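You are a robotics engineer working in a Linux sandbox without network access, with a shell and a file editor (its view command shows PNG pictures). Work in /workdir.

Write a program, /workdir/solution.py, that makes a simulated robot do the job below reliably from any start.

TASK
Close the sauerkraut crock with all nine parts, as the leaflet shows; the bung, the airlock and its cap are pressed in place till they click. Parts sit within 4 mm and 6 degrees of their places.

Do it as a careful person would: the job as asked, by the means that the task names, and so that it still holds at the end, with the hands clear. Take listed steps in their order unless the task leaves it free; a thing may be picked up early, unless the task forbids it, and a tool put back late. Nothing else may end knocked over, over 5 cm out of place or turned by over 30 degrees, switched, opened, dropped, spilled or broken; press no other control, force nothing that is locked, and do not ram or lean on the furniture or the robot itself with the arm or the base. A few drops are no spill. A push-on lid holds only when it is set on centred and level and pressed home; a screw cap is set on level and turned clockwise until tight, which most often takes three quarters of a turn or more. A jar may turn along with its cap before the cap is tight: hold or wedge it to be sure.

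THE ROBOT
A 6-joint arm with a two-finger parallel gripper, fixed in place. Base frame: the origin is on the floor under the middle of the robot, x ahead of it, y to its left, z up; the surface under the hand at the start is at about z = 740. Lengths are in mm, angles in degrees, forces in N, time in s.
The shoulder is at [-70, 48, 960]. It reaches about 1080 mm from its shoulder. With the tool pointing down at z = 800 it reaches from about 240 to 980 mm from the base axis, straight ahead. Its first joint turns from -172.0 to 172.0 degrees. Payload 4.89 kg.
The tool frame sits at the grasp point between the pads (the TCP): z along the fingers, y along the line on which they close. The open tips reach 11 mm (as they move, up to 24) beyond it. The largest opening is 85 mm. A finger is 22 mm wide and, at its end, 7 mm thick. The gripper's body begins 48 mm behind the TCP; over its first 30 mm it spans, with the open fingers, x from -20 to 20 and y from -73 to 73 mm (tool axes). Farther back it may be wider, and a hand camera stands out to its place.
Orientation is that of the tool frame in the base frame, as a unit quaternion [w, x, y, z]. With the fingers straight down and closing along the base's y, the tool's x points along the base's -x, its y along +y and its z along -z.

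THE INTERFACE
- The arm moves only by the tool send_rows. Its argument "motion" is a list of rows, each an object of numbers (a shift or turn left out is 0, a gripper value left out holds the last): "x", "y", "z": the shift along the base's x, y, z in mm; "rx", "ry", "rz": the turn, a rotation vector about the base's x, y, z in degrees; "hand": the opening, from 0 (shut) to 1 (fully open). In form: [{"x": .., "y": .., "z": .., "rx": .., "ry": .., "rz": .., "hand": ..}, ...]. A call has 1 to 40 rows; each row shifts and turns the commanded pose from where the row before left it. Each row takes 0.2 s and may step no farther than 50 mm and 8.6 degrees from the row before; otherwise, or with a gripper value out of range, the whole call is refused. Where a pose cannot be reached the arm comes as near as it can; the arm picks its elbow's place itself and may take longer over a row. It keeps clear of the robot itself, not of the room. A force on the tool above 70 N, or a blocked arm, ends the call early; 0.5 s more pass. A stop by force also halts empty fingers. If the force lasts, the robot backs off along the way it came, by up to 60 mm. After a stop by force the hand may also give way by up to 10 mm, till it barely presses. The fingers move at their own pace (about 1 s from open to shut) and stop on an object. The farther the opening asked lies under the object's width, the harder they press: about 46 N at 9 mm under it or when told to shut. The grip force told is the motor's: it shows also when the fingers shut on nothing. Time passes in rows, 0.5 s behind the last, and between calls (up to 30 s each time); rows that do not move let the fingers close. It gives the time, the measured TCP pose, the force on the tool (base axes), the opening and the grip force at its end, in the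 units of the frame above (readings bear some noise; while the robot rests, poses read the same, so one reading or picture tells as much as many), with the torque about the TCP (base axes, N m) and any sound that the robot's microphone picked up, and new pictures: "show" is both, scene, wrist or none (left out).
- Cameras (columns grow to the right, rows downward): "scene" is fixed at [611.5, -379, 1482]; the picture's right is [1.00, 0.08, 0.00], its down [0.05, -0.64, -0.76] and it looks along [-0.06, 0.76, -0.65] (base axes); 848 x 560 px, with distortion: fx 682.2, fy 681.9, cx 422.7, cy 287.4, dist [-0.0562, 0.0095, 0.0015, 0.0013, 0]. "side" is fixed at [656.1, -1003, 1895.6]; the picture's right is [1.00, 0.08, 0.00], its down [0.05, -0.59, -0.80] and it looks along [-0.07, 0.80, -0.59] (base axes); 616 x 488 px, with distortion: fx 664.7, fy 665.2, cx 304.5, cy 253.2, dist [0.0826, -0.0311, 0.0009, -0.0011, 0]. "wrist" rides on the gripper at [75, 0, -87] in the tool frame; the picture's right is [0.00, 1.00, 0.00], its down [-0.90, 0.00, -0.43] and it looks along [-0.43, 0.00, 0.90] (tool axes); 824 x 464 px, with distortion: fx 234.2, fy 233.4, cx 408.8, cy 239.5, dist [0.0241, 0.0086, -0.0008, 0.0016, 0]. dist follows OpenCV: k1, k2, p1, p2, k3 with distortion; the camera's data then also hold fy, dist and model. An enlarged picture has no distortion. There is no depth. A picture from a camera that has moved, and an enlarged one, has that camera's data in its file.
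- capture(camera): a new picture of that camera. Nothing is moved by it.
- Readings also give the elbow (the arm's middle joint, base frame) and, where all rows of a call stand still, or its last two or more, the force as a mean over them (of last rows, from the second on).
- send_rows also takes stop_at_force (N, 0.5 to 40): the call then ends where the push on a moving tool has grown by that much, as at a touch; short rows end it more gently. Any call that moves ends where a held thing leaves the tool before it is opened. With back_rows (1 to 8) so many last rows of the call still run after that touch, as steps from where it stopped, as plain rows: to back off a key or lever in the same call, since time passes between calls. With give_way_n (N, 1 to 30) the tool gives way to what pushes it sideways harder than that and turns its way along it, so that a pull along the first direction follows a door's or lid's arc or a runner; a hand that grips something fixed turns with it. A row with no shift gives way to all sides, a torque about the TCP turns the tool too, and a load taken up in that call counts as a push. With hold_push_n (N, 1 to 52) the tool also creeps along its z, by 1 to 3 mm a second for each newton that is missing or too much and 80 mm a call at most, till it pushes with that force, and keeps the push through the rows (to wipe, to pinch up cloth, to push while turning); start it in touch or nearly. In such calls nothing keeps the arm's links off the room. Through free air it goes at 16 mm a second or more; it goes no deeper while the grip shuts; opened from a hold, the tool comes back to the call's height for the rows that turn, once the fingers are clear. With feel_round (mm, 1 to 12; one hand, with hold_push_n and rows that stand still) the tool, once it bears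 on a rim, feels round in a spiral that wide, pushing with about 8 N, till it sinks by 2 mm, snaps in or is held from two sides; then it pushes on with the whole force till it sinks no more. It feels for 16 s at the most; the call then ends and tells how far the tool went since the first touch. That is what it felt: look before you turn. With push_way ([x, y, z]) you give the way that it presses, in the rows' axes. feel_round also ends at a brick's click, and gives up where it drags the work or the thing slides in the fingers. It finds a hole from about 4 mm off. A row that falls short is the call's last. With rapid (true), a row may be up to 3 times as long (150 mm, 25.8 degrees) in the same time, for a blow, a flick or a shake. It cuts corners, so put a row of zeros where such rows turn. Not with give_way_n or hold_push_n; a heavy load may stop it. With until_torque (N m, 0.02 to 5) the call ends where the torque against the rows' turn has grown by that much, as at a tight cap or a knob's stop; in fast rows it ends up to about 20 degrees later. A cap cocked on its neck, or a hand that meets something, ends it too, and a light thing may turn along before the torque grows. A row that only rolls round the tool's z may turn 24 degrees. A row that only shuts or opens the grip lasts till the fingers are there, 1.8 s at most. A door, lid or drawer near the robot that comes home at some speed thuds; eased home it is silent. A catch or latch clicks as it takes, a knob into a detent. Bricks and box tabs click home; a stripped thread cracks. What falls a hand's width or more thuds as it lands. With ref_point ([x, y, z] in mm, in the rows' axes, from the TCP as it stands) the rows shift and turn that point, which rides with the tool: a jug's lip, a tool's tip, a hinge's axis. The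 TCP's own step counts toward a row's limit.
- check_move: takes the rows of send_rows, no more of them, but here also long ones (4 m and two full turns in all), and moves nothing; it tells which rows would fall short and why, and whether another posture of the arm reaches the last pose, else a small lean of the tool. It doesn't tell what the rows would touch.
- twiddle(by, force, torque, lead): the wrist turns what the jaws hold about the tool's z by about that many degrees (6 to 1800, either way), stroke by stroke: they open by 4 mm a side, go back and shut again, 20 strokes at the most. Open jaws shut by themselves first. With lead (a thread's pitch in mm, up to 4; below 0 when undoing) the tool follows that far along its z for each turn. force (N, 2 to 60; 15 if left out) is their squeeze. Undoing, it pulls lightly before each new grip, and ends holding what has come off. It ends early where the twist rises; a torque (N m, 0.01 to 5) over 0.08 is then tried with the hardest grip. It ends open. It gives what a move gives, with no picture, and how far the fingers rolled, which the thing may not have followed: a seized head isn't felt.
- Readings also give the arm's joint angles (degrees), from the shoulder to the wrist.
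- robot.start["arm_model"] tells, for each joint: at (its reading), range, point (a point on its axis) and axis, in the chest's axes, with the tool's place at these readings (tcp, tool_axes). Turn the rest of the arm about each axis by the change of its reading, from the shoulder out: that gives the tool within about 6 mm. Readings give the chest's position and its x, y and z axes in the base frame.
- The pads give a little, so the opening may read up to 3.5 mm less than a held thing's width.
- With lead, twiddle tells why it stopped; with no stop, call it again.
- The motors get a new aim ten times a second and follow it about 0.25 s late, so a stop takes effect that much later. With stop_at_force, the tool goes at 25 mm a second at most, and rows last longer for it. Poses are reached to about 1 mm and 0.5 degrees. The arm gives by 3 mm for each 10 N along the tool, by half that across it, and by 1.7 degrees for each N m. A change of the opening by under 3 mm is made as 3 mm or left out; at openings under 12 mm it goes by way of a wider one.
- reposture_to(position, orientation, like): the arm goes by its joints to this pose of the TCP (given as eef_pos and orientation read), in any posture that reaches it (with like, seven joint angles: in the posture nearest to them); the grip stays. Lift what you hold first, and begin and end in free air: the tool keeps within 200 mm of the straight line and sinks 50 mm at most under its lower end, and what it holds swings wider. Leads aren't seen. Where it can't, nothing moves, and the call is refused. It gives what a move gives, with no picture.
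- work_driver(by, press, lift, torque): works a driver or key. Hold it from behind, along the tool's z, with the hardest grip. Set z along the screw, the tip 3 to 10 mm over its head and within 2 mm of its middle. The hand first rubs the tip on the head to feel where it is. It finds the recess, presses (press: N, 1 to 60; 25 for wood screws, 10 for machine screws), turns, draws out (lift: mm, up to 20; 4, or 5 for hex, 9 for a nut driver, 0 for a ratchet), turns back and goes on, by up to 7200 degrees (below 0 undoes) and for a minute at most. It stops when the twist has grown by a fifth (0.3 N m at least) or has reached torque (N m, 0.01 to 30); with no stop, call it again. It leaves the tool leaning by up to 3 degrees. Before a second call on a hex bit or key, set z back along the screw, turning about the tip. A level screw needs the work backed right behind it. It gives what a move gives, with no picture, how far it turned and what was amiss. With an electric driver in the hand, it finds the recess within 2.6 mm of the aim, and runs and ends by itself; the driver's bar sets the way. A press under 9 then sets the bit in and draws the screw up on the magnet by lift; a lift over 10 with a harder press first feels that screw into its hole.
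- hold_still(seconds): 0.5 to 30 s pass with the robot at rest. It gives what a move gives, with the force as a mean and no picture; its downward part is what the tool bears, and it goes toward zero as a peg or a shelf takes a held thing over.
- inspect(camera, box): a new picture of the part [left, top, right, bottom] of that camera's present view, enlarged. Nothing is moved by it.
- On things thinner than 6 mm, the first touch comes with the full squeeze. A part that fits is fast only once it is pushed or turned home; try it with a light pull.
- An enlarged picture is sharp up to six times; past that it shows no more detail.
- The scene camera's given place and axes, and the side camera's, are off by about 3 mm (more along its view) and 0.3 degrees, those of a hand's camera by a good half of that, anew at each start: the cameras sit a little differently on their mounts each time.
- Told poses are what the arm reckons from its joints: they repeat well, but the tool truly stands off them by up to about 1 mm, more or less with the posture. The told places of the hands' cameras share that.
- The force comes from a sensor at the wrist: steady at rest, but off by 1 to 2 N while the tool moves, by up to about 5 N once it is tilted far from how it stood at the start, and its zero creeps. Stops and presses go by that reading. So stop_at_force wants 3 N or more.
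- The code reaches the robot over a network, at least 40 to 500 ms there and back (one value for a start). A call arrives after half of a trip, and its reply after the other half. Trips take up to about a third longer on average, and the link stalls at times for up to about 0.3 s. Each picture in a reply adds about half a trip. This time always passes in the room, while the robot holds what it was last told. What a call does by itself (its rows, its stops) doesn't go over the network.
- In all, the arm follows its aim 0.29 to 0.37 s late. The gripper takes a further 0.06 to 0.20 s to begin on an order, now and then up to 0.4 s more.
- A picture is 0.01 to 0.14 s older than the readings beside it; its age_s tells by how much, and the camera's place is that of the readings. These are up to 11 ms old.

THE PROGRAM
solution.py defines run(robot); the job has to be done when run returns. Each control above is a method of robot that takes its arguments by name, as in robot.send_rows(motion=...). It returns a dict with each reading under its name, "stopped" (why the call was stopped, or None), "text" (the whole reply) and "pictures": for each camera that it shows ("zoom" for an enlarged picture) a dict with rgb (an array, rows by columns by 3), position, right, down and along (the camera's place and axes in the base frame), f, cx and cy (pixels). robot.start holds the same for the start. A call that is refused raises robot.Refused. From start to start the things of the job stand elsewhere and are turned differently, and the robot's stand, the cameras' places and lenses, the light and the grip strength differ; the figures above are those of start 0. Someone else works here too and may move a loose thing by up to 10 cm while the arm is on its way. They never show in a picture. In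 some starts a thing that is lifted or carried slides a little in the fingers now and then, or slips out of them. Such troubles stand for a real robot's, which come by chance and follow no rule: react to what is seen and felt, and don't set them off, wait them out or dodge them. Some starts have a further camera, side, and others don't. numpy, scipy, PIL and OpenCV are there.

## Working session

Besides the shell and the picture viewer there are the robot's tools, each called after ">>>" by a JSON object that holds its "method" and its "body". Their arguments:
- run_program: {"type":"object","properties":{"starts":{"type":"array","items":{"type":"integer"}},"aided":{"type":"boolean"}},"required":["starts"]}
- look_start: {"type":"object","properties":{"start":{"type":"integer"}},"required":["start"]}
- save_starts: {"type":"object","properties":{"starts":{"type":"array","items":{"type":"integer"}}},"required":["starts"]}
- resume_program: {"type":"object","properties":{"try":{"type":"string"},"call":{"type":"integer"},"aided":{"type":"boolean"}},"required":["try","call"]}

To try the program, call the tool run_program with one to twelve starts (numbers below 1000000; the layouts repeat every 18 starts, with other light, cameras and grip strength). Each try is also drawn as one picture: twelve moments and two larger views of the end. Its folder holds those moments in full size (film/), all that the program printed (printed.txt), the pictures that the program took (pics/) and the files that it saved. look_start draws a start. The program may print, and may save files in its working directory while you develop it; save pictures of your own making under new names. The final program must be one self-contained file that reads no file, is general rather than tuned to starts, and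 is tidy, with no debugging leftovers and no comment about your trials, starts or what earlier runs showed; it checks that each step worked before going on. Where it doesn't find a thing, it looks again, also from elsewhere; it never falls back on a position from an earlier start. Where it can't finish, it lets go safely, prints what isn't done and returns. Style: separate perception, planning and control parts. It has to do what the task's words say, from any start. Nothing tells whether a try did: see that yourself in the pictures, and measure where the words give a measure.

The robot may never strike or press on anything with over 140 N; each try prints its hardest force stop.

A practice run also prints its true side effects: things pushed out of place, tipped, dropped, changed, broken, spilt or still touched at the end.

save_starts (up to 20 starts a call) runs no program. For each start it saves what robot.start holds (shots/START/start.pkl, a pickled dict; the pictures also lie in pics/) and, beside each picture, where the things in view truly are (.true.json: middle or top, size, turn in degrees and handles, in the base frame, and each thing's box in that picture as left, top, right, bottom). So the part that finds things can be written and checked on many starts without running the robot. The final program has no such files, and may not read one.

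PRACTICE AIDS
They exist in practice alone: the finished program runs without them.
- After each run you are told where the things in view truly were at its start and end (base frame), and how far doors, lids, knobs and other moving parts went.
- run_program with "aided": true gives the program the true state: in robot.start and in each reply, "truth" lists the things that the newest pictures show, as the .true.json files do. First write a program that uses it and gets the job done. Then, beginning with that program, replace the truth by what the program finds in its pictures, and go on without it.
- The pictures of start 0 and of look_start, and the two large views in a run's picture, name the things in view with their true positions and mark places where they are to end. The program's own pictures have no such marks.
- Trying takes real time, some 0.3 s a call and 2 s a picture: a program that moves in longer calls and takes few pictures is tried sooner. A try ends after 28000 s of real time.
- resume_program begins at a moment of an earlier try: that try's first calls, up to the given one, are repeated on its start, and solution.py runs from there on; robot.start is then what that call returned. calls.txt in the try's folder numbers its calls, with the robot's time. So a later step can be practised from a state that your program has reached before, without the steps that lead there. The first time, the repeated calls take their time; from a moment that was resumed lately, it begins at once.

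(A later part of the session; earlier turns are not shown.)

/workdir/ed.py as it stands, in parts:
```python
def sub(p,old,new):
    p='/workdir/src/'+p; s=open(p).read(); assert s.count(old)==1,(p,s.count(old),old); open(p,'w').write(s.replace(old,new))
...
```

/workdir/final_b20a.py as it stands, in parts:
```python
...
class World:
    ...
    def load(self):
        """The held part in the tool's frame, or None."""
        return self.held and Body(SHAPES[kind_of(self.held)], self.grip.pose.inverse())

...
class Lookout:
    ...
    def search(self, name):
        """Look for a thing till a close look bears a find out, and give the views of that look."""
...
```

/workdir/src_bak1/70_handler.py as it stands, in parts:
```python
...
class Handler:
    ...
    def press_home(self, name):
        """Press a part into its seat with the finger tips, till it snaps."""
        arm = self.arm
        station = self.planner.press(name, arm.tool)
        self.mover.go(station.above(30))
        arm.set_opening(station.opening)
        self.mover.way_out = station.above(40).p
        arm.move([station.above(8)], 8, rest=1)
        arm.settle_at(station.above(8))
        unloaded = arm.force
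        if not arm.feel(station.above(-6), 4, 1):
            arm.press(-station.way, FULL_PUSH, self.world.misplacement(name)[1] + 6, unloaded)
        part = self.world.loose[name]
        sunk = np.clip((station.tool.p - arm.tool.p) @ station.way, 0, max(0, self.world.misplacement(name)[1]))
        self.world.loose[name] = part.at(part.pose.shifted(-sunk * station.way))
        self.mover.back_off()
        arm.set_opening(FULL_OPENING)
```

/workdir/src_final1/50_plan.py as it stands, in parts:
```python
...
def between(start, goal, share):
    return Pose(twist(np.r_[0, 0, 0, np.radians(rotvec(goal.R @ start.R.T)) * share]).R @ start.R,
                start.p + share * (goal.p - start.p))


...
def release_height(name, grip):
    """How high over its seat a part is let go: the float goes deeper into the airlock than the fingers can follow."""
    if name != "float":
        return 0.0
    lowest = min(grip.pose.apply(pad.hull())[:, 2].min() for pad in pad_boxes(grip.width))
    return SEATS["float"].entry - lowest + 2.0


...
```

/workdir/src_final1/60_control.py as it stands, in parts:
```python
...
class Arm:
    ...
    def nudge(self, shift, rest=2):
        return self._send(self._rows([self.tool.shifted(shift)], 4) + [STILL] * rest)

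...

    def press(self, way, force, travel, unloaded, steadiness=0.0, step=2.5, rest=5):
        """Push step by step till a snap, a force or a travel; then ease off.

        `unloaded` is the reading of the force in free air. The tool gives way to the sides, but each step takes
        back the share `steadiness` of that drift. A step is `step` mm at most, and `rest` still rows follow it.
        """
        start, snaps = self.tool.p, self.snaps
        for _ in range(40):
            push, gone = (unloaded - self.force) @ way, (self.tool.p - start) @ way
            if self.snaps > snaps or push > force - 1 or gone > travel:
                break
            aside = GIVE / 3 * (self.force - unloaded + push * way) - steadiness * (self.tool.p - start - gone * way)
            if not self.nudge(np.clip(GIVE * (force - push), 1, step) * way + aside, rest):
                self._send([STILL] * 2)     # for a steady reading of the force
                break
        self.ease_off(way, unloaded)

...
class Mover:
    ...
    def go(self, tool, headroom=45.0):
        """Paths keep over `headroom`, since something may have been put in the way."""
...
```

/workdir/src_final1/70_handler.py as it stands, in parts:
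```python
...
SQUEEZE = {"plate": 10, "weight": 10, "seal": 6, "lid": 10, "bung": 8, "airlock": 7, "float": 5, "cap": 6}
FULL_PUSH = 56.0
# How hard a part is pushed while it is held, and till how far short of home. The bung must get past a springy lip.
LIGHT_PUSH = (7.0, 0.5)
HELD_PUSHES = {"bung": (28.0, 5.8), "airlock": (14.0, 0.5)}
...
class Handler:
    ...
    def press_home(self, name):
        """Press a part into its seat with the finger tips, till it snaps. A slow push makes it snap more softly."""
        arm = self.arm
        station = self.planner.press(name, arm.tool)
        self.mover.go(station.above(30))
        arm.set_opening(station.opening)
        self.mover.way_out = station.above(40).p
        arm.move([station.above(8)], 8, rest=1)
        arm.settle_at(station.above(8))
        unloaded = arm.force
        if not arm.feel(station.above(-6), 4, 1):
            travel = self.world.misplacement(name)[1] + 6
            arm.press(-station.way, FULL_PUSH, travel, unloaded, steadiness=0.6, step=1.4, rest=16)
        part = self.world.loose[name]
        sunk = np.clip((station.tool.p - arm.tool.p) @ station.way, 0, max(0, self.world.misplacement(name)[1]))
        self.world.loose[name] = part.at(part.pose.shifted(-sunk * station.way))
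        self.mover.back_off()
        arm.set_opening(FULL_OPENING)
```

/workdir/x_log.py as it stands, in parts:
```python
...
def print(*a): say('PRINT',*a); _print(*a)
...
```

```bash
cd /workdir && export OMP_NUM_THREADS=1 && cat t27.py && cat t28.py && for r in runs/0[4-6]*; do if [ -f $r/log.txt ]; then awk -v r=$r '/^put seal/{p=1} p&&/stop_at_force/{print r, $0} /^secure seal/{p=0}' $r/log.txt | sed 's/runs\///; s/ rows.*->/ /' | cut -c1-130; fi; done | awk '{print}' | tail -90
```

```text
import glob,re,sys,numpy as np
rows=[]
for f in sorted(glob.glob('runs/*/log.txt')):
    n=f.split('/')[1]
    if int(n[:3])<int(sys.argv[1]): continue
    ctx=''; prev=None
    for l in open(f):
        if not l.startswith(' ') and l.strip():
            if l.split()[0] in('put','press_home','take','set_down','shove','study','line_up'): ctx=l.split('[')[0].strip()
        m=re.search(r'-> \[(.*?)\] F \[(.*?)\] w (\S+)',l)
        if m:
            p=np.array(m[1].split(),float); F=np.array(m[2].split(),float)
            if 'passed its limit' in l or np.linalg.norm(F)>60: print(n,ctx,'F',F,'before',prev[1][2],'dz %.1f'%(p[2]-prev[0][2]),'w',m[3],'snap' in l, 'LIMIT' if 'passed its' in l else '')
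            prev=(p,F)
import glob,re,sys,numpy as np
for f in sorted(glob.glob('runs/*/log.txt')):
    n=f.split('/')[1]
    if int(n[:3])<int(sys.argv[1]): continue
    ctx=''; hist=[]
    for l in open(f):
        if not l.startswith(' ') and l.strip():
            if l.split()[0] in('put','press_home','take','set_down','shove','study'): ctx=l.split('[')[0].strip()
        m=re.search(r'rows (\d+) \[(.*?)\].*-> \[(.*?)\] F \[(.*?)\] w (\S+)',l)
        if m:
            p=np.array(m[3].split(),float); F=np.array(m[4].split(),float); hist.append((p[2],F[2],float(m[2].split()[2])))
            if 'snap' in l and sys.argv[2] in ctx:
                print(n[4:].replace('start',''),ctx.split()[0][:5],' '.join('%.1f:%.0f'%(z-p[2],Fz) for z,Fz,_ in hist[-6:]),'z %.1f'%p[2],'LIMIT' if 'passed its' in l else '')
041_start104    #133 t304.6  [668.  400.4 883.5] F [-0.2  0.6  0.9] w 8.00 36.40 TOUCH 
041_start105    #131 t251.6  [554.9 698.  883.5] F [0.3 0.2 0.9] w 8.90 40.10 TOUCH 
041_start106    #126 t250.5  [548.3 520.2 883.4] F [ 0.5 -0.1  1.8] w 8.40 44.50 TOUCH 
041_start107    #129 t248.7  [508.4 624.2 882.7] F [-0.2  0.8  1.1] w 8.80 43.70 TOUCH 
041_start109    #129 t239.5  [503.7 589.7 881.6] F [0.  0.8 0.8] w 8.80 47.20 TOUCH 
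041_start110    #139 t248.1  [440.2 624.1 883.4] F [ 0.  -0.2  0.8] w 7.20 25.40 TOUCH 
041_start111    #126 t230.2  [586.4 618.4 883. ] F [ 0.8  1.2 -0.5] w 8.40 37.90 TOUCH 
041_start113    #147 t275.0  [600.9 484.2 882.9] F [0.9 0.  1.2] w 7.60 37.00 TOUCH 
051_start114    #130 t292.2  [587.5 505.7 883.5] F [0.5 0.1 0.9] w 8.40 36.60 TOUCH 
051_start117    #127 t237.0  [686.5 475.  882.7] F [ 0.3 -0.4  1. ] w 7.00 41.00 TOUCH 
051_start118    #153 t328.4  [613.5 443.  883.2] F [0.3 0.1 1.2] w 8.40 27.00 TOUCH 
051_start126    #150 t353.7  [445.6 365.4 874. ] F [-0.2  0.2  0.3] w 7.50 37.80 TOUCH 
051_start130    #130 t258.4  [518.8 285.5 885.8] F [-0.2 -0.5  0.4] w 8.80 39.40 TOUCH 
051_start134    #137 t256.1  [496.2 374.7 886.5] F [-0.8 -0.1  0.6] w 9.00 34.30 TOUCH 
051_start138    #128 t241.4  [593.  352.1 886.2] F [ 0.9 -0.2  1.2] w 7.90 46.90 TOUCH 
051_start151    #146 t271.5  [502.2 363.7 887.2] F [ 0.1  0.3 -0.1] w 9.00 46.80 TOUCH 
058_start19    #141 t288.1  [553.9 585.7 883.1] F [-1.   0.1  1.1] w 8.40 40.40 TOUCH 
058_start20    #190 t347.2  [313.5 588.1 872.3] F [0.2 1.2 1.1] w 26.60 0.10  
058_start20    #199 t362.6  [436.6 492.2 882.3] F [-0.4 -0.3  0.4] w 7.80 40.20 TOUCH 
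058_start21    #200 t468.1  [579.2 617.5 881.6] F [0.2 0.  0.2] w 7.80 26.90 TOUCH 
058_start24    #148 t341.0  [403.2 693.6 782.2] F [-0.3 -0.1  0.5] w 26.90 0.00  
058_start24    #157 t360.3  [580.5 509.  882.3] F [-0.2 -0.1  1.1] w 7.70 48.00 TOUCH 
058_start29    #152 t326.9  [333.3 494.7 856.9] F [0.  1.2 0.2] w 26.50 0.10  
058_start29    #164 t351.3  [478.5 373.8 880.3] F [1.  0.1 0.9] w 8.20 51.20 TOUCH 
058_start31    #255 t710.6  [568.9 505.2 883.1] F [-0.2  1.1  1.9] w 8.00 50.60 TOUCH 
062_start128    #130 t250.8  [470.3 603.6 883.6] F [ 0.1 -0.4 -0.1] w 7.60 45.20 TOUCH 
062_start144    #150 t329.7  [514.4 415.7 884.6] F [-0.7 -1.1  1. ] w 7.50 44.80 TOUCH 
062_start148    #176 t335.2  [403.9 313.2 877.5] F [-0.1 -0.9  1.8] w 7.60 40.80 TOUCH 
062_start151    #143 t269.5  [502.4 366.3 887.2] F [-0.1  0.3  0.5] w 7.40 53.40 TOUCH 
062_start152    #133 t310.3  [547.1 259.5 880.4] F [ 1.1 -0.7 -0.3] w 8.00 29.50 TOUCH 
062_start156    #127 t252.1  [511.8 301.4 875. ] F [-0.1 -0.7  1.1] w 7.10 39.00 TOUCH 
```

```bash
cd /workdir && export OMP_NUM_THREADS=1 && cat > t33.py <<'E'
import pickle,sys,numpy as np
r=sys.argv[1]
L=pickle.load(open('runs/'+r+'/log.pkl','rb')); times=[float(l.split()[1]) for l in open('runs/'+r+'/calls.txt') if l.strip()]
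last=None
for v in L['views']:
    if not v['truth']: continue
    s=' '.join('%s %s %s;'%(x['name'][:5],x['centre'],x.get('yaw')) for x in v['truth'] if x['name'] in('sauerkraut crock','press plate','half-moon weight'))
    if s!=last and times[v['call']-1]>float(sys.argv[2]): print(v['call'],times[v['call']-1],v['cam'],s)
    last=s
E
python3 t33.py 062_start152 180 | head -50; ls runs/062_start152; python3 - <<'E'
import pickle
L=pickle.load(open('/workdir/runs/062_start152/log.pkl','rb'))
print([v['truth'] for v in L['views'] if v['truth']][-1])
E
```

```text
77 191.8 wrist sauer [505.0, 315.0, 802.0] 35.0; press [504.0, 315.0, 823.0] -39.0; half- [357.0, 419.0, 762.0] 28.0; half- [525.0, 285.0, 827.0] -144.0;
93 224.2 wrist sauer [505.0, 315.0, 802.0] 35.0; press [504.0, 315.0, 823.0] -39.0; half- [473.0, 333.0, 898.0] 36.0; half- [525.0, 285.0, 827.0] -144.0;
104 247.4 wrist sauer [505.0, 315.0, 802.0] 35.0; press [504.0, 315.0, 823.0] -39.0; half- [483.0, 343.0, 828.0] 36.0; half- [525.0, 285.0, 827.0] -144.0;
138 318.7 wrist sauer [504.0, 314.0, 801.0] 36.0; press [503.0, 313.0, 822.0] -38.0; half- [480.0, 338.0, 828.0] 37.0; half- [525.0, 284.0, 827.0] -143.0;
179 400.0 wrist sauer [504.0, 314.0, 801.0] 36.0; press [502.0, 313.0, 822.0] -38.0; half- [480.0, 337.0, 828.0] 38.0; half- [525.0, 284.0, 827.0] -143.0;
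180 400.7 scene sauer [504.0, 314.0, 801.0] 36.0; press [502.0, 313.0, 822.0] -38.0; half- [480.0, 337.0, 828.0] 38.0; half- [524.0, 284.0, 827.0] -143.0;
194 428.8 wrist sauer [504.0, 314.0, 801.0] 36.0; press [502.0, 313.0, 822.0] -38.0; half- [479.0, 337.0, 827.0] 38.0; half- [524.0, 284.0, 827.0] -143.0;
214 485.7 wrist sauer [503.0, 314.0, 801.0] 36.0; press [501.0, 312.0, 822.0] -38.0; half- [478.0, 336.0, 827.0] 38.0; half- [523.0, 283.0, 827.0] -143.0;
248 563.8 wrist sauer [503.0, 314.0, 801.0] 36.0; press [501.0, 311.0, 822.0] -38.0; half- [477.0, 335.0, 827.0] 38.0; half- [523.0, 282.0, 826.0] -143.0;
273 641.9 wrist sauer [503.0, 313.0, 801.0] 36.0; press [501.0, 311.0, 822.0] -38.0; half- [477.0, 335.0, 827.0] 38.0; half- [522.0, 281.0, 826.0] -143.0;
328 757.5 wrist sauer [503.0, 313.0, 801.0] 36.0; press [500.0, 311.0, 822.0] -38.0; half- [477.0, 335.0, 827.0] 38.0; half- [522.0, 281.0, 826.0] -143.0;
346 805.2 wrist sauer [503.0, 313.0, 801.0] 36.0; press [500.0, 310.0, 822.0] -38.0; half- [477.0, 335.0, 827.0] 38.0; half- [522.0, 281.0, 826.0] -143.0;
calls.txt
film
film.png
log.pkl
log.txt
pics
printed.txt
solution.py
[{'name': 'sauerkraut crock', 'centre': [503.0, 313.0, 801.0], 'size': [188.0, 160.0, 104.0], 'yaw': 36.0, 'tilt': 8, 'foot_top_z': [735.0, 867.0]}, {'name': 'press plate', 'centre': [500.0, 310.0, 822.0], 'size': [123.0, 123.0, 36.0], 'yaw': -38.0, 'tilt': 8, 'foot_top_z': [795.0, 849.0]}, {'name': 'half-moon weight', 'centre': [477.0, 335.0, 827.0], 'size': [120.0, 51.0, 34.0], 'yaw': 38.0, 'tilt': 8, 'foot_top_z': [802.0, 852.0]}, {'name': 'half-moon weight', 'centre': [522.0, 281.0, 826.0], 'size': [120.0, 51.0, 34.0], 'yaw': -143.0, 'tilt': 8, 'foot_top_z': [801.0, 852.0]}, {'name': 'crock seal', 'centre': [499.0, 309.0, 854.0], 'size':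 [147.0, 147.0, 11.0], 'yaw': -18.0, 'tilt': 8, 'foot_top_z': [835.0, 873.0]}, {'name': 'crock lid', 'centre': [498.0, 306.0, 871.0], 'size': [156.0, 156.0, 37.0], 'yaw': -14.0, 'tilt': 8, 'foot_top_z': [838.0, 904.0]}, {'name': 'airlock float', 'centre': [491.0, 299.0, 925.0], 'size': [21.0, 21.0, 34.0], 'yaw': -2.0, 'tilt': 8, 'foot_top_z': [906.0, 944.0]}, {'name': 'rubber bung', 'centre': [496.0, 304.0, 890.0], 'size': [30.0, 30.0, 24.0], 'yaw': 9.0, 'tilt': 8, 'foot_top_z': [875.0, 904.0]}, {'name': 'airlock', 'centre': [493.0, 302.0, 915.0], 'size': [36.0, 36.0, 68.0], 'yaw': 33.0, 'tilt': 8, 'foot_top_z': [879.0, 952.0]}, {'name': 'airlock cap', 'centre': [490.0, 298.0, 947.0], 'size': [43.0, 43.0, 12.0], 'yaw': -159.0, 'tilt': 8, 'foot_top_z': [937.0, 957.0]}, {'name': 'green work board', 'centre': [615.0, 432.0, 754.0], 'size': [840.0, 280.0, 28.0], 'yaw': -45.0, 'tilt': 0, 'foot_top_z': [740.0, 768.0]}]
```

```bash
cd /workdir && export OMP_NUM_THREADS=1 && python3 t27.py 30 | cut -c1-140 | awk '{print $2,$3}' | sort | uniq -c; python3 t27.py 30 | grep -v bung | cut -c1-150; echo; python3 t28.py 51 airlock | cut -c1-120; python3 t28.py 51 cap | cut -c1-120; python3 t28.py 58 bung | cut -c1-130
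```

```text
     14 press_home bung

114 press 1.1:6 1.0:11 0.9:15 0.9:20 0.7:25 0.0:28 z 977.3 
117 press 1.8:1 1.7:4 1.6:9 1.5:13 1.3:19 0.0:21 z 976.7 
118 press 1.5:6 1.4:10 1.3:14 1.2:20 1.1:23 0.0:26 z 976.8 
126 press 1.2:6 1.1:11 1.0:15 0.9:22 0.8:26 0.0:29 z 971.7 
130 press 8.0:0 1.7:0 1.5:5 1.3:12 0.9:17 0.0:22 z 971.8 
134 press 1.5:0 1.2:6 1.1:11 1.0:16 0.8:20 0.0:25 z 973.0 
138 press 1.7:1 1.5:7 1.4:11 1.4:15 1.2:22 0.0:24 z 971.9 
151 press 9.4:0 1.6:1 1.4:6 1.3:11 0.9:16 0.0:20 z 973.4 
19 press 1.9:21 1.7:23 1.7:27 1.6:29 1.6:31 0.0:32 z 976.5 
20 press 1.1:2 0.9:6 0.8:9 0.8:11 0.5:15 0.0:15 z 977.2 
21 press 1.3:18 1.2:21 1.2:23 0.9:27 0.8:29 0.0:29 z 976.2 
29 press 1.3:12 1.2:16 1.2:18 1.2:20 1.0:25 0.0:25 z 976.5 
31 press 1.5:10 1.5:12 1.2:15 1.2:18 1.1:20 0.0:22 z 977.0 
128 press 1.7:16 1.7:17 1.6:21 1.5:23 1.5:25 0.0:27 z 976.1 
144 press 1.5:7 1.4:9 1.4:11 1.2:15 0.8:17 0.0:18 z 971.4 
148 press 1.3:10 1.2:12 1.1:17 1.1:19 1.0:22 0.0:24 z 971.6 
151 press 1.3:10 1.3:12 1.2:17 1.1:19 1.1:21 0.0:24 z 973.2 
152 press 1.1:18 1.2:20 1.0:25 1.0:27 0.9:29 0.0:32 z 972.1 
156 press 1.7:18 1.7:20 1.6:24 1.2:26 1.1:29 0.0:32 z 972.0 
114 press 9.7:0 1.7:1 1.4:6 1.3:10 1.1:14 0.0:18 z 981.5 
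117 press 9.4:1 9.3:0 1.9:1 1.6:6 1.4:10 0.0:13 z 981.0 
118 press 1.6:6 1.4:10 1.3:14 1.3:20 1.1:23 0.0:26 z 980.9 
126 press 9.8:0 1.7:0 1.5:6 1.3:10 0.9:14 0.0:20 z 975.6 
130 press 1.7:2 1.4:7 1.3:12 1.0:17 0.8:22 0.0:26 z 976.0 
134 press 8.4:-1 1.7:0 1.6:4 1.2:11 1.0:14 0.0:19 z 977.1 
138 press 10.1:-0 1.8:1 1.6:5 1.4:10 1.1:15 0.0:18 z 976.3 
151 press 10.4:0 10.4:0 1.5:1 1.3:6 1.1:11 0.0:15 z 977.5 
19 press 1.5:2 1.3:6 1.2:9 0.9:11 0.8:14 0.0:15 z 981.6 
20 press 1.8:4 1.7:6 1.6:8 1.5:10 1.1:13 0.0:15 z 981.1 
21 press 1.4:15 0.9:17 0.8:20 0.7:22 0.6:24 0.0:26 z 980.4 
29 press 1.3:12 1.2:16 1.2:19 1.1:21 0.8:25 0.0:26 z 980.7 
31 press 1.7:12 1.4:16 1.2:17 1.2:19 1.0:23 0.0:24 z 981.0 
128 press 1.2:10 1.1:14 1.3:16 1.3:18 0.9:21 0.0:22 z 980.8 
144 press 1.5:11 1.4:16 1.3:18 1.2:20 1.0:22 0.0:25 z 975.5 
148 press 1.6:3 1.4:8 1.3:10 0.8:12 0.6:14 0.0:17 z 975.6 
151 press 1.4:1 1.3:3 1.3:7 1.1:10 0.7:12 0.0:15 z 977.6 
152 press 1.7:0 1.5:2 1.3:8 1.2:10 1.1:12 0.0:14 z 976.5 
156 press 1.4:6 1.4:9 1.3:11 1.2:15 1.1:17 0.0:18 z 976.4 
19 press 4.1:22 3.8:25 3.7:27 3.3:29 3.1:32 0.0:33 z 931.9 
20 press 4.7:14 4.4:16 4.2:19 3.8:21 3.5:23 0.0:22 z 931.5 
21 press 4.7:26 4.4:29 4.2:31 3.9:32 3.8:34 0.0:35 z 930.9 
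29 press 4.8:21 4.5:23 4.1:24 4.0:27 3.5:29 0.0:24 z 931.4 
31 press 4.7:18 4.5:20 4.3:22 4.0:25 3.7:26 0.0:24 z 932.0 
128 press 4.5:20 4.2:22 3.9:25 3.7:27 3.3:29 0.0:28 z 931.3 
144 press 4.2:18 3.9:22 3.7:25 3.5:27 3.4:29 0.0:28 z 926.6 
148 press 4.3:23 4.0:28 3.7:31 3.6:33 3.4:36 0.0:36 z 926.6 
151 press 4.6:24 4.4:26 4.1:30 4.0:32 3.7:35 0.0:38 z 928.7 LIMIT
152 press 5.0:4 4.9:8 4.6:10 4.4:12 3.6:14 0.0:10 z 927.8 
156 press 5.2:10 4.9:12 4.5:14 4.3:16 3.8:18 0.0:14 z 927.5 
```

```bash
cd /workdir && export OMP_NUM_THREADS=1 && cat > t34.py <<'E'
import glob,re,sys,numpy as np
out=[]
for f in sorted(glob.glob('runs/*/log.txt')):
    n=f.split('/')[1]
    if int(n[:3])<int(sys.argv[1]): continue
    ctx=''; prev=None
    for l in open(f):
        if not l.startswith(' ') and l.strip():
            if l.split()[0] in('put','press_home','take','set_down','shove','study'): ctx=l.split('[')[0].strip()
        m=re.search(r'rows (\d+) \[(.*?)\].*-> \[(.*?)\] F \[(.*?)\] w (\S+)',l)
        if m:
            c=np.array(m[2].split(),float); p=np.array(m[3].split(),float)
            if ctx=='put seal' and 'stop_at' in l and np.linalg.norm(c)<22:
                d=c/np.linalg.norm(c); out.append(np.linalg.norm(c)-6-(p-prev)@d)
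            prev=p
print(np.round(sorted(out),1))
E
python3 t34.py 30; sed -n '/^put bung/,/^install airlock/p' runs/062_start152/log.txt | grep -v fit | cut -c1-150 | sed 's/rows//' | tail -48
```

```text
[-0.3 -0.3 -0.3 -0.2 -0.1 -0.1 -0.1 -0.   0.   0.   0.   0.   0.   0.1
  0.1  0.1  0.1  0.1  0.1  0.2  0.2  0.2  0.2  0.2  0.3  0.3  0.3  0.3
  0.3  0.3  0.4  0.4  0.4  0.4  0.4  0.4  0.5  0.5  0.5  0.5  0.6  0.6
  0.6  0.6  0.7  0.7  0.7  0.8  0.8  0.8  0.9  1.   1.1  1.1  1.3  1.4]
put bung [call 177, cpu 147]
line_up bung [call 177, cpu 147]
   #178 t399.6  14 [-191.8   77.3  104.6]   -> [489.9 299.  953.3] F [ 0.2 -0.5 -0.6] w 25.70 21.20  
see_at_seat bung [call 178, cpu 147]
   #181 t403.4  4 [  1.7   3.  -17.7]   -> [491.2 302.3 935.6] F [ 0.6 -0.8  0.5] w 29.20 39.50  
   #182 t405.1  3 [ 0.3 -0.2  0. ]   -> [491.2 302.3 935.6] F [ 0.8 -0.7  0.6] w 29.60 51.50  
   #183 t406.8  3 [ 0.3 -0.2  0. ]   -> [492.1 302.1 935.5] F [ 0.4 -0.7  0.1] w 29.60 52.00  
   #184 t408.4  3 [-0.4 -0.1  0.1]   -> [491.2 301.1 936.5] F [ 1.2 -0.8 -0.7] w 29.60 51.60  
   #185 t412.0  28 [  3.    3.4 -26.6]  {'stop_at_force': 4} -> [492.7 302.1 925.6] F [ 1.6  0.2 -0.6] w 29.60 51.30 TOUCH 
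   #186 t414.2  6 [ 0.3  0.4 -2.5]   -> [493.  302.5 924.5] F [ 0.4 -2.8  2.6] w 29.60 51.20  
   #187 t416.4  6 [ 0.2  0.1 -2.5]   -> [493.1 302.8 922.7] F [-0.3 -3.3  5.4] w 29.60 52.30  
   #188 t418.7  6 [ 0.2  0.  -2.5]   -> [493.  302.7 920.8] F [-0.8 -1.6  6.4] w 29.60 51.80  
   #189 t420.4  3 [-0.4 -0.3  3. ]   -> [493.  302.7 920.8] F [ 0.7 -0.3  0.1] w 29.60 51.80  
   #190 t422.3  2 [0. 0. 0.] hand 39.0  -> [493.  302.7 920.8] F [ 0.8 -0.1 -0.2] w 39.60 0.10  
   #191 t423.9  3 [-1.8 -1.5 17.8]   -> [491.6 301.8 938.6] F [ 1.5  0.  -0.7] w 39.60 0.20  
   #192 t426.0  5 [-5.2 -4.8 49.5]   -> [486.  296.6 988.1] F [ 0.4 -0.3 -0.3] w 39.60 0.00  
   #193 t428.2  2 [0. 0. 0.] hand 85.0  -> [486.  296.6 988.1] F [ 0.5 -0.2 -0.5] w 85.20 0.10  
secure bung [call 193, cpu 148]
see_at_seat bung [call 193, cpu 148]
   => bung True [0.5 5.4 0.6]
press_home bung [call 195, cpu 148]
   #196 t436.2  24 [  2.7  -0.3 -25. ]   -> [488.5 296.5 963.3] F [-0.3 -1.1  0.9] w 85.20 0.10  
   #197 t438.7  2 [0. 0. 0.] hand 10.0  -> [488.5 296.5 963.3] F [-0.4 -1.1  0.8] w 10.00 0.10  
   #198 t440.6  4 [  2.2   1.9 -22. ]   -> [490.2 298.4 942.1] F [ 1.  -1.2  1.2] w 10.00 0.20  
   #199 t442.3  3 [ 0.4  0.  -0.6]   -> [490.2 298.5 941. ] F [ 0.7 -1.7  0.8] w 10.00 0.00  
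   #200 t443.9  3 [ 0.4 -0.   0.2]   -> [491.3 298.3 941. ] F [ 0.7 -1.5  0.6] w 10.00 0.00  
   #201 t445.5  3 [-0.4  0.1  0.2]   -> [490.5 298.5 941.3] F [ 0.4 -1.1  0.5] w 10.00 0.10  
   #202 t449.1  15 [  1.6   1.3 -13.9]  {'stop_at_force': 4} -> [491.5 299.2 932.8] F [-0.4 -0.8  1.1] w 10.00 0.10 TOUCH 
   #203 t453.5  17 [ 0.   0.2 -1.4]   -> [491.6 299.2 932.8] F [-0.6 -0.9  3.5] w 10.00 0.10  
   #204 t457.9  17 [-0.   0.2 -1.4]   -> [491.8 300.2 932.7] F [-0.8 -2.8  7.7] w 10.00 0.10  
   #205 t462.4  17 [-0.1 -0.6 -1.5]   -> [491.9 299.8 932.4] F [-1.4 -0.3 10. ] w 10.00 0.10  
   #206 t466.8  17 [-0.2  0.  -1.4]   -> [491.7 299.9 932.2] F [ 0.4 -1.6 11.8] w 10.00 0.10  
   #207 t471.3  17 [ 0.2 -0.2 -1.4]   -> [492.1 299.9 931.4] F [-1.4  0.3 14.1] w 10.00 0.10  
   #208 t475.7  17 [-0.2  0.1 -1.4]   -> [491.4 298.8 927.8] F [ 0.  -1.8  9.6] w 10.00 0.10  {'heard': 'snap'}
   #209 t477.3  3 [-0.3 -0.3  3.7]   -> [491.4 298.8 927.9] F [ 0.4 -0.8  1.3] w 10.00 0.10  
   #210 t479.0  3 [-0.1 -0.   0.8]   -> [490.3 298.6 928.9] F [ 0.4 -0.8  0.5] w 10.00 0.10  
   #211 t480.8  4 [-1.1 -1.3 17.9]   -> [489.4 297.6 947.2] F [-0.6 -0.5  0.8] w 10.00 0.20  
   #212 t482.7  4 [-1.7 -2.3 25.8]   -> [487.9 295.8 972.7] F [-0.3 -1.   0.1] w 10.00 0.00  
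   #213 t485.1  2 [0. 0. 0.] hand 85.0  -> [487.9 295.8 972.7] F [-0.3 -1.  -0.1] w 85.20 0.00  
see_at_seat bung [call 213, cpu 148]
   => bung True [0.2 0.2 0.6]
install airlock [call 215, cpu 149]
```

```bash
cd /workdir && cat > solution.py <<'E'
import numpy as np
def show(robot,tag):
    r=robot.capture(camera='scene')
    print(tag,' '.join('%s %s %s;'%(x['name'][:6],x['centre'],x.get('yaw')) for x in r['truth'] if x['name'] in('sauerkraut crock','press plate','half-moon weight','crock seal')))
def run(robot):
    show(robot,'before')
    d=np.array([1.7,2.5,-18.5]); d/=np.linalg.norm(d)
    row=dict(zip('xyz',d.tolist()))
    r=robot.send_rows(motion=[row]*12+[{k:v*0.7 for k,v in row.items()}],stop_at_force=4)
    print(r['eef_pos'],r['ft_force'],r['stopped']); show(robot,'at 0')
    for i in range(5):
        r=robot.send_rows(motion=[row]+[{'x':0}]*3)
        print(r['eef_pos'],r['ft_force'],r['finger_force']); show(robot,'deeper %d'%(i+1))
E
```

```text
(no output)
```

>>> {"method": "resume_program", "body": {"try": "062_start152", "call": 132, "aided": true}}

```text
start 152: the program ran to its end; ended at 325 s after 13 calls; force stops 0; side effects: crock seal is still touched; picture: runs/063_start152/film.png
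truly, at the start (base frame, mm): sauerkraut crock middle [505.0, 315.0, 802.0], turned 35.0 degrees; press plate middle [515.0, 628.0, 770.0], turned -45.0 degrees; half-moon weight middle [357.0, 419.0, 762.0], turned 28.0 degrees; half-moon weight middle [437.0, 755.0, 769.0], turned -45.0 degrees; crock seal middle [343.0, 640.0, 757.0], turned -45.0 degrees; crock lid middle [846.0, 357.0, 770.0], turned -16.0 degrees; airlock float middle [898.0, 101.0, 757.0], turned -44.0 degrees; rubber bung middle [681.0, 223.0, 764.0], turned -18.0 degrees; airlock middle [867.0, 58.0, 758.0], turned -33.0 degrees; airlock cap middle [643.0, 78.0, 746.0], turned -170.0 degrees
truly, at the end (base frame, mm): sauerkraut crock middle [504.0, 314.0, 801.0], turned 37.0 degrees; press plate middle [503.0, 313.0, 822.0], turned -37.0 degrees; half-moon weight middle [479.0, 337.0, 827.0], turned 38.0 degrees; half-moon weight middle [521.0, 281.0, 826.0], turned -143.0 degrees; crock seal middle [499.0, 310.0, 855.0], turned -18.0 degrees; crock lid middle [846.0, 357.0, 770.0], turned -16.0 degrees; airlock float middle [898.0, 101.0, 757.0], turned -44.0 degrees; rubber bung middle [681.0, 223.0, 764.0], turned -18.0 degrees; airlock middle [867.0, 58.0, 758.0], turned -33.0 degrees; airlock cap middle [643.0, 78.0, 746.0], turned -170.0 degrees; green work board middle [615.0, 431.0, 754.0], turned -45.0 degrees
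before sauerk [505.0, 315.0, 802.0] 35.0; press  [504.0, 315.0, 823.0] -39.0; half-m [483.0, 343.0, 828.0] 36.0; half-m [525.0, 285.0, 827.0] -144.0; crock  [498.0, 309.0, 867.0] -17.0;
[546.6, 260.5, 880.5] [0.9, 0.3, 0.3] stopped in row 13: the force on the tool changed by as much as was asked; the commanded pose now lies on the row's line, as far along as the tool got
at 0 sauerk [505.0, 315.0, 802.0] 35.0; press  [504.0, 314.0, 823.0] -39.0; half-m [483.0, 343.0, 828.0] 36.0; half-m [525.0, 285.0, 827.0] -144.0; crock  [499.0, 310.0, 855.0] -17.0;
[546.7, 260.1, 879.7] [1.0, -1.4, 0.7] 45.3
deeper 1 sauerk [504.0, 314.0, 801.0] 37.0; press  [503.0, 313.0, 822.0] -38.0; half-m [479.0, 337.0, 827.0] 38.0; half-m [521.0, 281.0, 826.0] -143.0; crock  [498.0, 309.0, 856.0] -17.0;
[546.7, 260.1, 879.7] [0.5, -0.9, 2.1] 45.7
deeper 2 sauerk [504.0, 314.0, 801.0] 37.0; press  [503.0, 313.0, 822.0] -38.0; half-m [479.0, 337.0, 827.0] 38.0; half-m [521.0, 281.0, 826.0] -143.0; crock  [498.0, 309.0, 855.0] -17.0;
[546.8, 260.1, 879.7] [-2.4, -1.0, 5.5] 45.3
deeper 3 sauerk [504.0, 314.0, 801.0] 37.0; press  [503.0, 313.0, 822.0] -38.0; half-m [479.0, 337.0, 827.0] 38.0; half-m [521.0, 281.0, 826.0] -143.0; crock  [498.0, 309.0, 856.0] -17.0;
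[546.9, 260.2, 879.7] [-3.8, -4.0, 7.9] 44.9
deeper 4 sauerk [504.0, 314.0, 801.0] 37.0; press  [503.0, 313.0, 822.0] -38.0; half-m [479.0, 337.0, 827.0] 38.0; half-m [521.0, 281.0, 826.0] -143.0; crock  [499.0, 309.0, 855.0] -17.0;
[547.1, 260.3, 879.7] [-4.2, -4.0, 10.0] 45.2
deeper 5 sauerk [504.0, 314.0, 801.0] 37.0; press  [503.0, 313.0, 822.0] -37.0; half-m [479.0, 337.0, 827.0] 38.0; half-m [521.0, 281.0, 826.0] -143.0; crock  [499.0, 310.0, 855.0] -18.0;
```

```bash
cd /workdir && cat > solution.py <<'E'
import numpy as np
def show(robot,tag):
    r=robot.capture(camera='scene')
    print(tag,' '.join('%s %s %s;'%(x['name'][:6],x['centre'],x.get('yaw')) for x in r['truth'] if x['name'] in('sauerkraut crock','press plate','half-moon weight','crock seal')))
def run(robot):
    d=np.array([1.7,2.5,-18.5]); d/=np.linalg.norm(d)
    row=dict(zip('xyz',d.tolist()))
    r=robot.send_rows(motion=[row]*11+[{k:v*0.5 for k,v in row.items()}],stop_at_force=4)
    print(r['eef_pos'],r['ft_force'],r['stopped']); show(robot,'at 1')
    r=robot.inspect(camera='wrist',box=[250,200,570,464])
    r=robot.send_rows(motion=[{'hand':17.5/85},{'x':0}]); print(r['eef_pos']); show(robot,'open')
    r=robot.send_rows(motion=[{k:-v*4 for k,v in row.items()}]*5+[{'x':0}]*2); show(robot,'up')
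E
```

```text
(no output)
```

>>> {"method": "resume_program", "body": {"try": "062_start152", "call": 132, "aided": true}}

```text
start 152: the program ran to its end; ended at 317 s after 7 calls; force stops 0; side effects: none; picture: runs/064_start152/film.png
truly, at the start (base frame, mm): sauerkraut crock middle [505.0, 315.0, 802.0], turned 35.0 degrees; press plate middle [515.0, 628.0, 770.0], turned -45.0 degrees; half-moon weight middle [357.0, 419.0, 762.0], turned 28.0 degrees; half-moon weight middle [437.0, 755.0, 769.0], turned -45.0 degrees; crock seal middle [343.0, 640.0, 757.0], turned -45.0 degrees; crock lid middle [846.0, 357.0, 770.0], turned -16.0 degrees; airlock float middle [898.0, 101.0, 757.0], turned -44.0 degrees; rubber bung middle [681.0, 223.0, 764.0], turned -18.0 degrees; airlock middle [867.0, 58.0, 758.0], turned -33.0 degrees; airlock cap middle [643.0, 78.0, 746.0], turned -170.0 degrees
truly, at the end (base frame, mm): sauerkraut crock middle [505.0, 315.0, 802.0], turned 35.0 degrees; press plate middle [504.0, 314.0, 823.0], turned -39.0 degrees; half-moon weight middle [483.0, 343.0, 828.0], turned 36.0 degrees; half-moon weight middle [524.0, 285.0, 827.0], turned -144.0 degrees; crock seal middle [499.0, 310.0, 854.0], turned -17.0 degrees; crock lid middle [846.0, 357.0, 770.0], turned -16.0 degrees; airlock float middle [898.0, 101.0, 757.0], turned -44.0 degrees; rubber bung middle [681.0, 223.0, 764.0], turned -18.0 degrees; airlock middle [867.0, 58.0, 758.0], turned -33.0 degrees; airlock cap middle [643.0, 78.0, 746.0], turned -170.0 degrees; green work board middle [615.0, 431.0, 754.0], turned -45.0 degrees
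[546.8, 259.9, 880.9] [0.4, -0.1, -0.5] None
at 1 sauerk [505.0, 315.0, 802.0] 35.0; press  [504.0, 315.0, 823.0] -39.0; half-m [483.0, 343.0, 828.0] 36.0; half-m [525.0, 285.0, 827.0] -144.0; crock  [499.0, 309.0, 855.0] -17.0;
[546.7, 259.9, 880.9]
open sauerk [505.0, 315.0, 802.0] 35.0; press  [504.0, 314.0, 823.0] -39.0; half-m [483.0, 343.0, 828.0] 36.0; half-m [524.0, 285.0, 827.0] -144.0; crock  [499.0, 310.0, 854.0] -17.0;
up sauerk [505.0, 315.0, 802.0] 35.0; press  [504.0, 314.0, 823.0] -39.0; half-m [483.0, 343.0, 828.0] 36.0; half-m [524.0, 285.0, 827.0] -144.0; crock  [499.0, 310.0, 854.0] -17.0;
```

```bash
cd /workdir && cat > /tmp/e1.py <<'E'
import sys; sys.path.insert(0,'/workdir')
from ed import *
sub('50_plan.py','''    """How high over its seat a part is let go: the float goes deeper into the airlock than the fingers can follow."""
    if name != "float":
        return 0.0
''','''    """How high over its seat a part is let go.

    The float goes deeper into the airlock than the fingers can follow, and a push on the seal would jar the weights.
    """
    if name != "float":
        return 1.0 if name == "seal" else 0.0
''')
sub('60_control.py','''    def press(self, way, force, travel, unloaded, steadiness=0.0, step=2.5, rest=5):''','''    def press(self, way, force, travel, unloaded, steadiness=0.0, slow_from=math.inf):''')
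sub('60_control.py','''        back the share `steadiness` of that drift. A step is `step` mm at most, and `rest` still rows follow it.
''','''        back the share `steadiness` of that drift. From the force `slow_from` on, steps are short and far between.
''')
sub('60_control.py','''            if not self.nudge(np.clip(''','''            step, rest = (1.4, 16) if push > slow_from else (2.5, 5)
            if not self.nudge(np.clip(''')
sub('70_handler.py','''            arm.press(-station.way, FULL_PUSH, travel, unloaded, steadiness=0.6, step=1.4, rest=16)
''','''            arm.press(-station.way, FULL_PUSH, travel, unloaded, 0.6, SLOW_PUSH if name == "bung" else math.inf)
''')
sub('70_handler.py','''        """Press a part into its seat with the finger tips, till it snaps. A slow push makes it snap more softly."""''','''        """Press a part into its seat with the finger tips, till it snaps."""''')
sub('70_handler.py','''FULL_PUSH = 56.0
''','''FULL_PUSH = 56.0
SLOW_PUSH = 7.0             # over this force the bung is pushed slowly, so that it snaps home more softly
''')
E
python3 /tmp/e1.py && diff -r src src_final1; python3 build.py x_log.py
```

```text
diff -r src/50_plan.py src_final1/50_plan.py
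96,99c96
<     """How high over its seat a part is let go.
< 
<     The float goes deeper into the airlock than the fingers can follow, and a push on the seal would jar the weights.
<     """
---
>     """How high over its seat a part is let go: the float goes deeper into the airlock than the fingers can follow."""
101c98
<         return 1.0 if name == "seal" else 0.0
---
>         return 0.0
diff -r src/60_control.py src_final1/60_control.py
70c70
<     def press(self, way, force, travel, unloaded, steadiness=0.0, slow_from=math.inf):
---
>     def press(self, way, force, travel, unloaded, steadiness=0.0, step=2.5, rest=5):
74c74
<         back the share `steadiness` of that drift. From the force `slow_from` on, steps are short and far between.
---
>         back the share `steadiness` of that drift. A step is `step` mm at most, and `rest` still rows follow it.
82d81
<             step, rest = (1.4, 16) if push > slow_from else (2.5, 5)
diff -r src/70_handler.py src_final1/70_handler.py
7d6
< SLOW_PUSH = 7.0             # over this force the bung is pushed slowly, so that it snaps home more softly
160c159
<         """Press a part into its seat with the finger tips, till it snaps."""
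---
>         """Press a part into its seat with the finger tips, till it snaps. A slow push makes it snap more softly."""
171c170
<             arm.press(-station.way, FULL_PUSH, travel, unloaded, 0.6, SLOW_PUSH if name == "bung" else math.inf)
---
>             arm.press(-station.way, FULL_PUSH, travel, unloaded, steadiness=0.6, step=1.4, rest=16)
2486 lines
```

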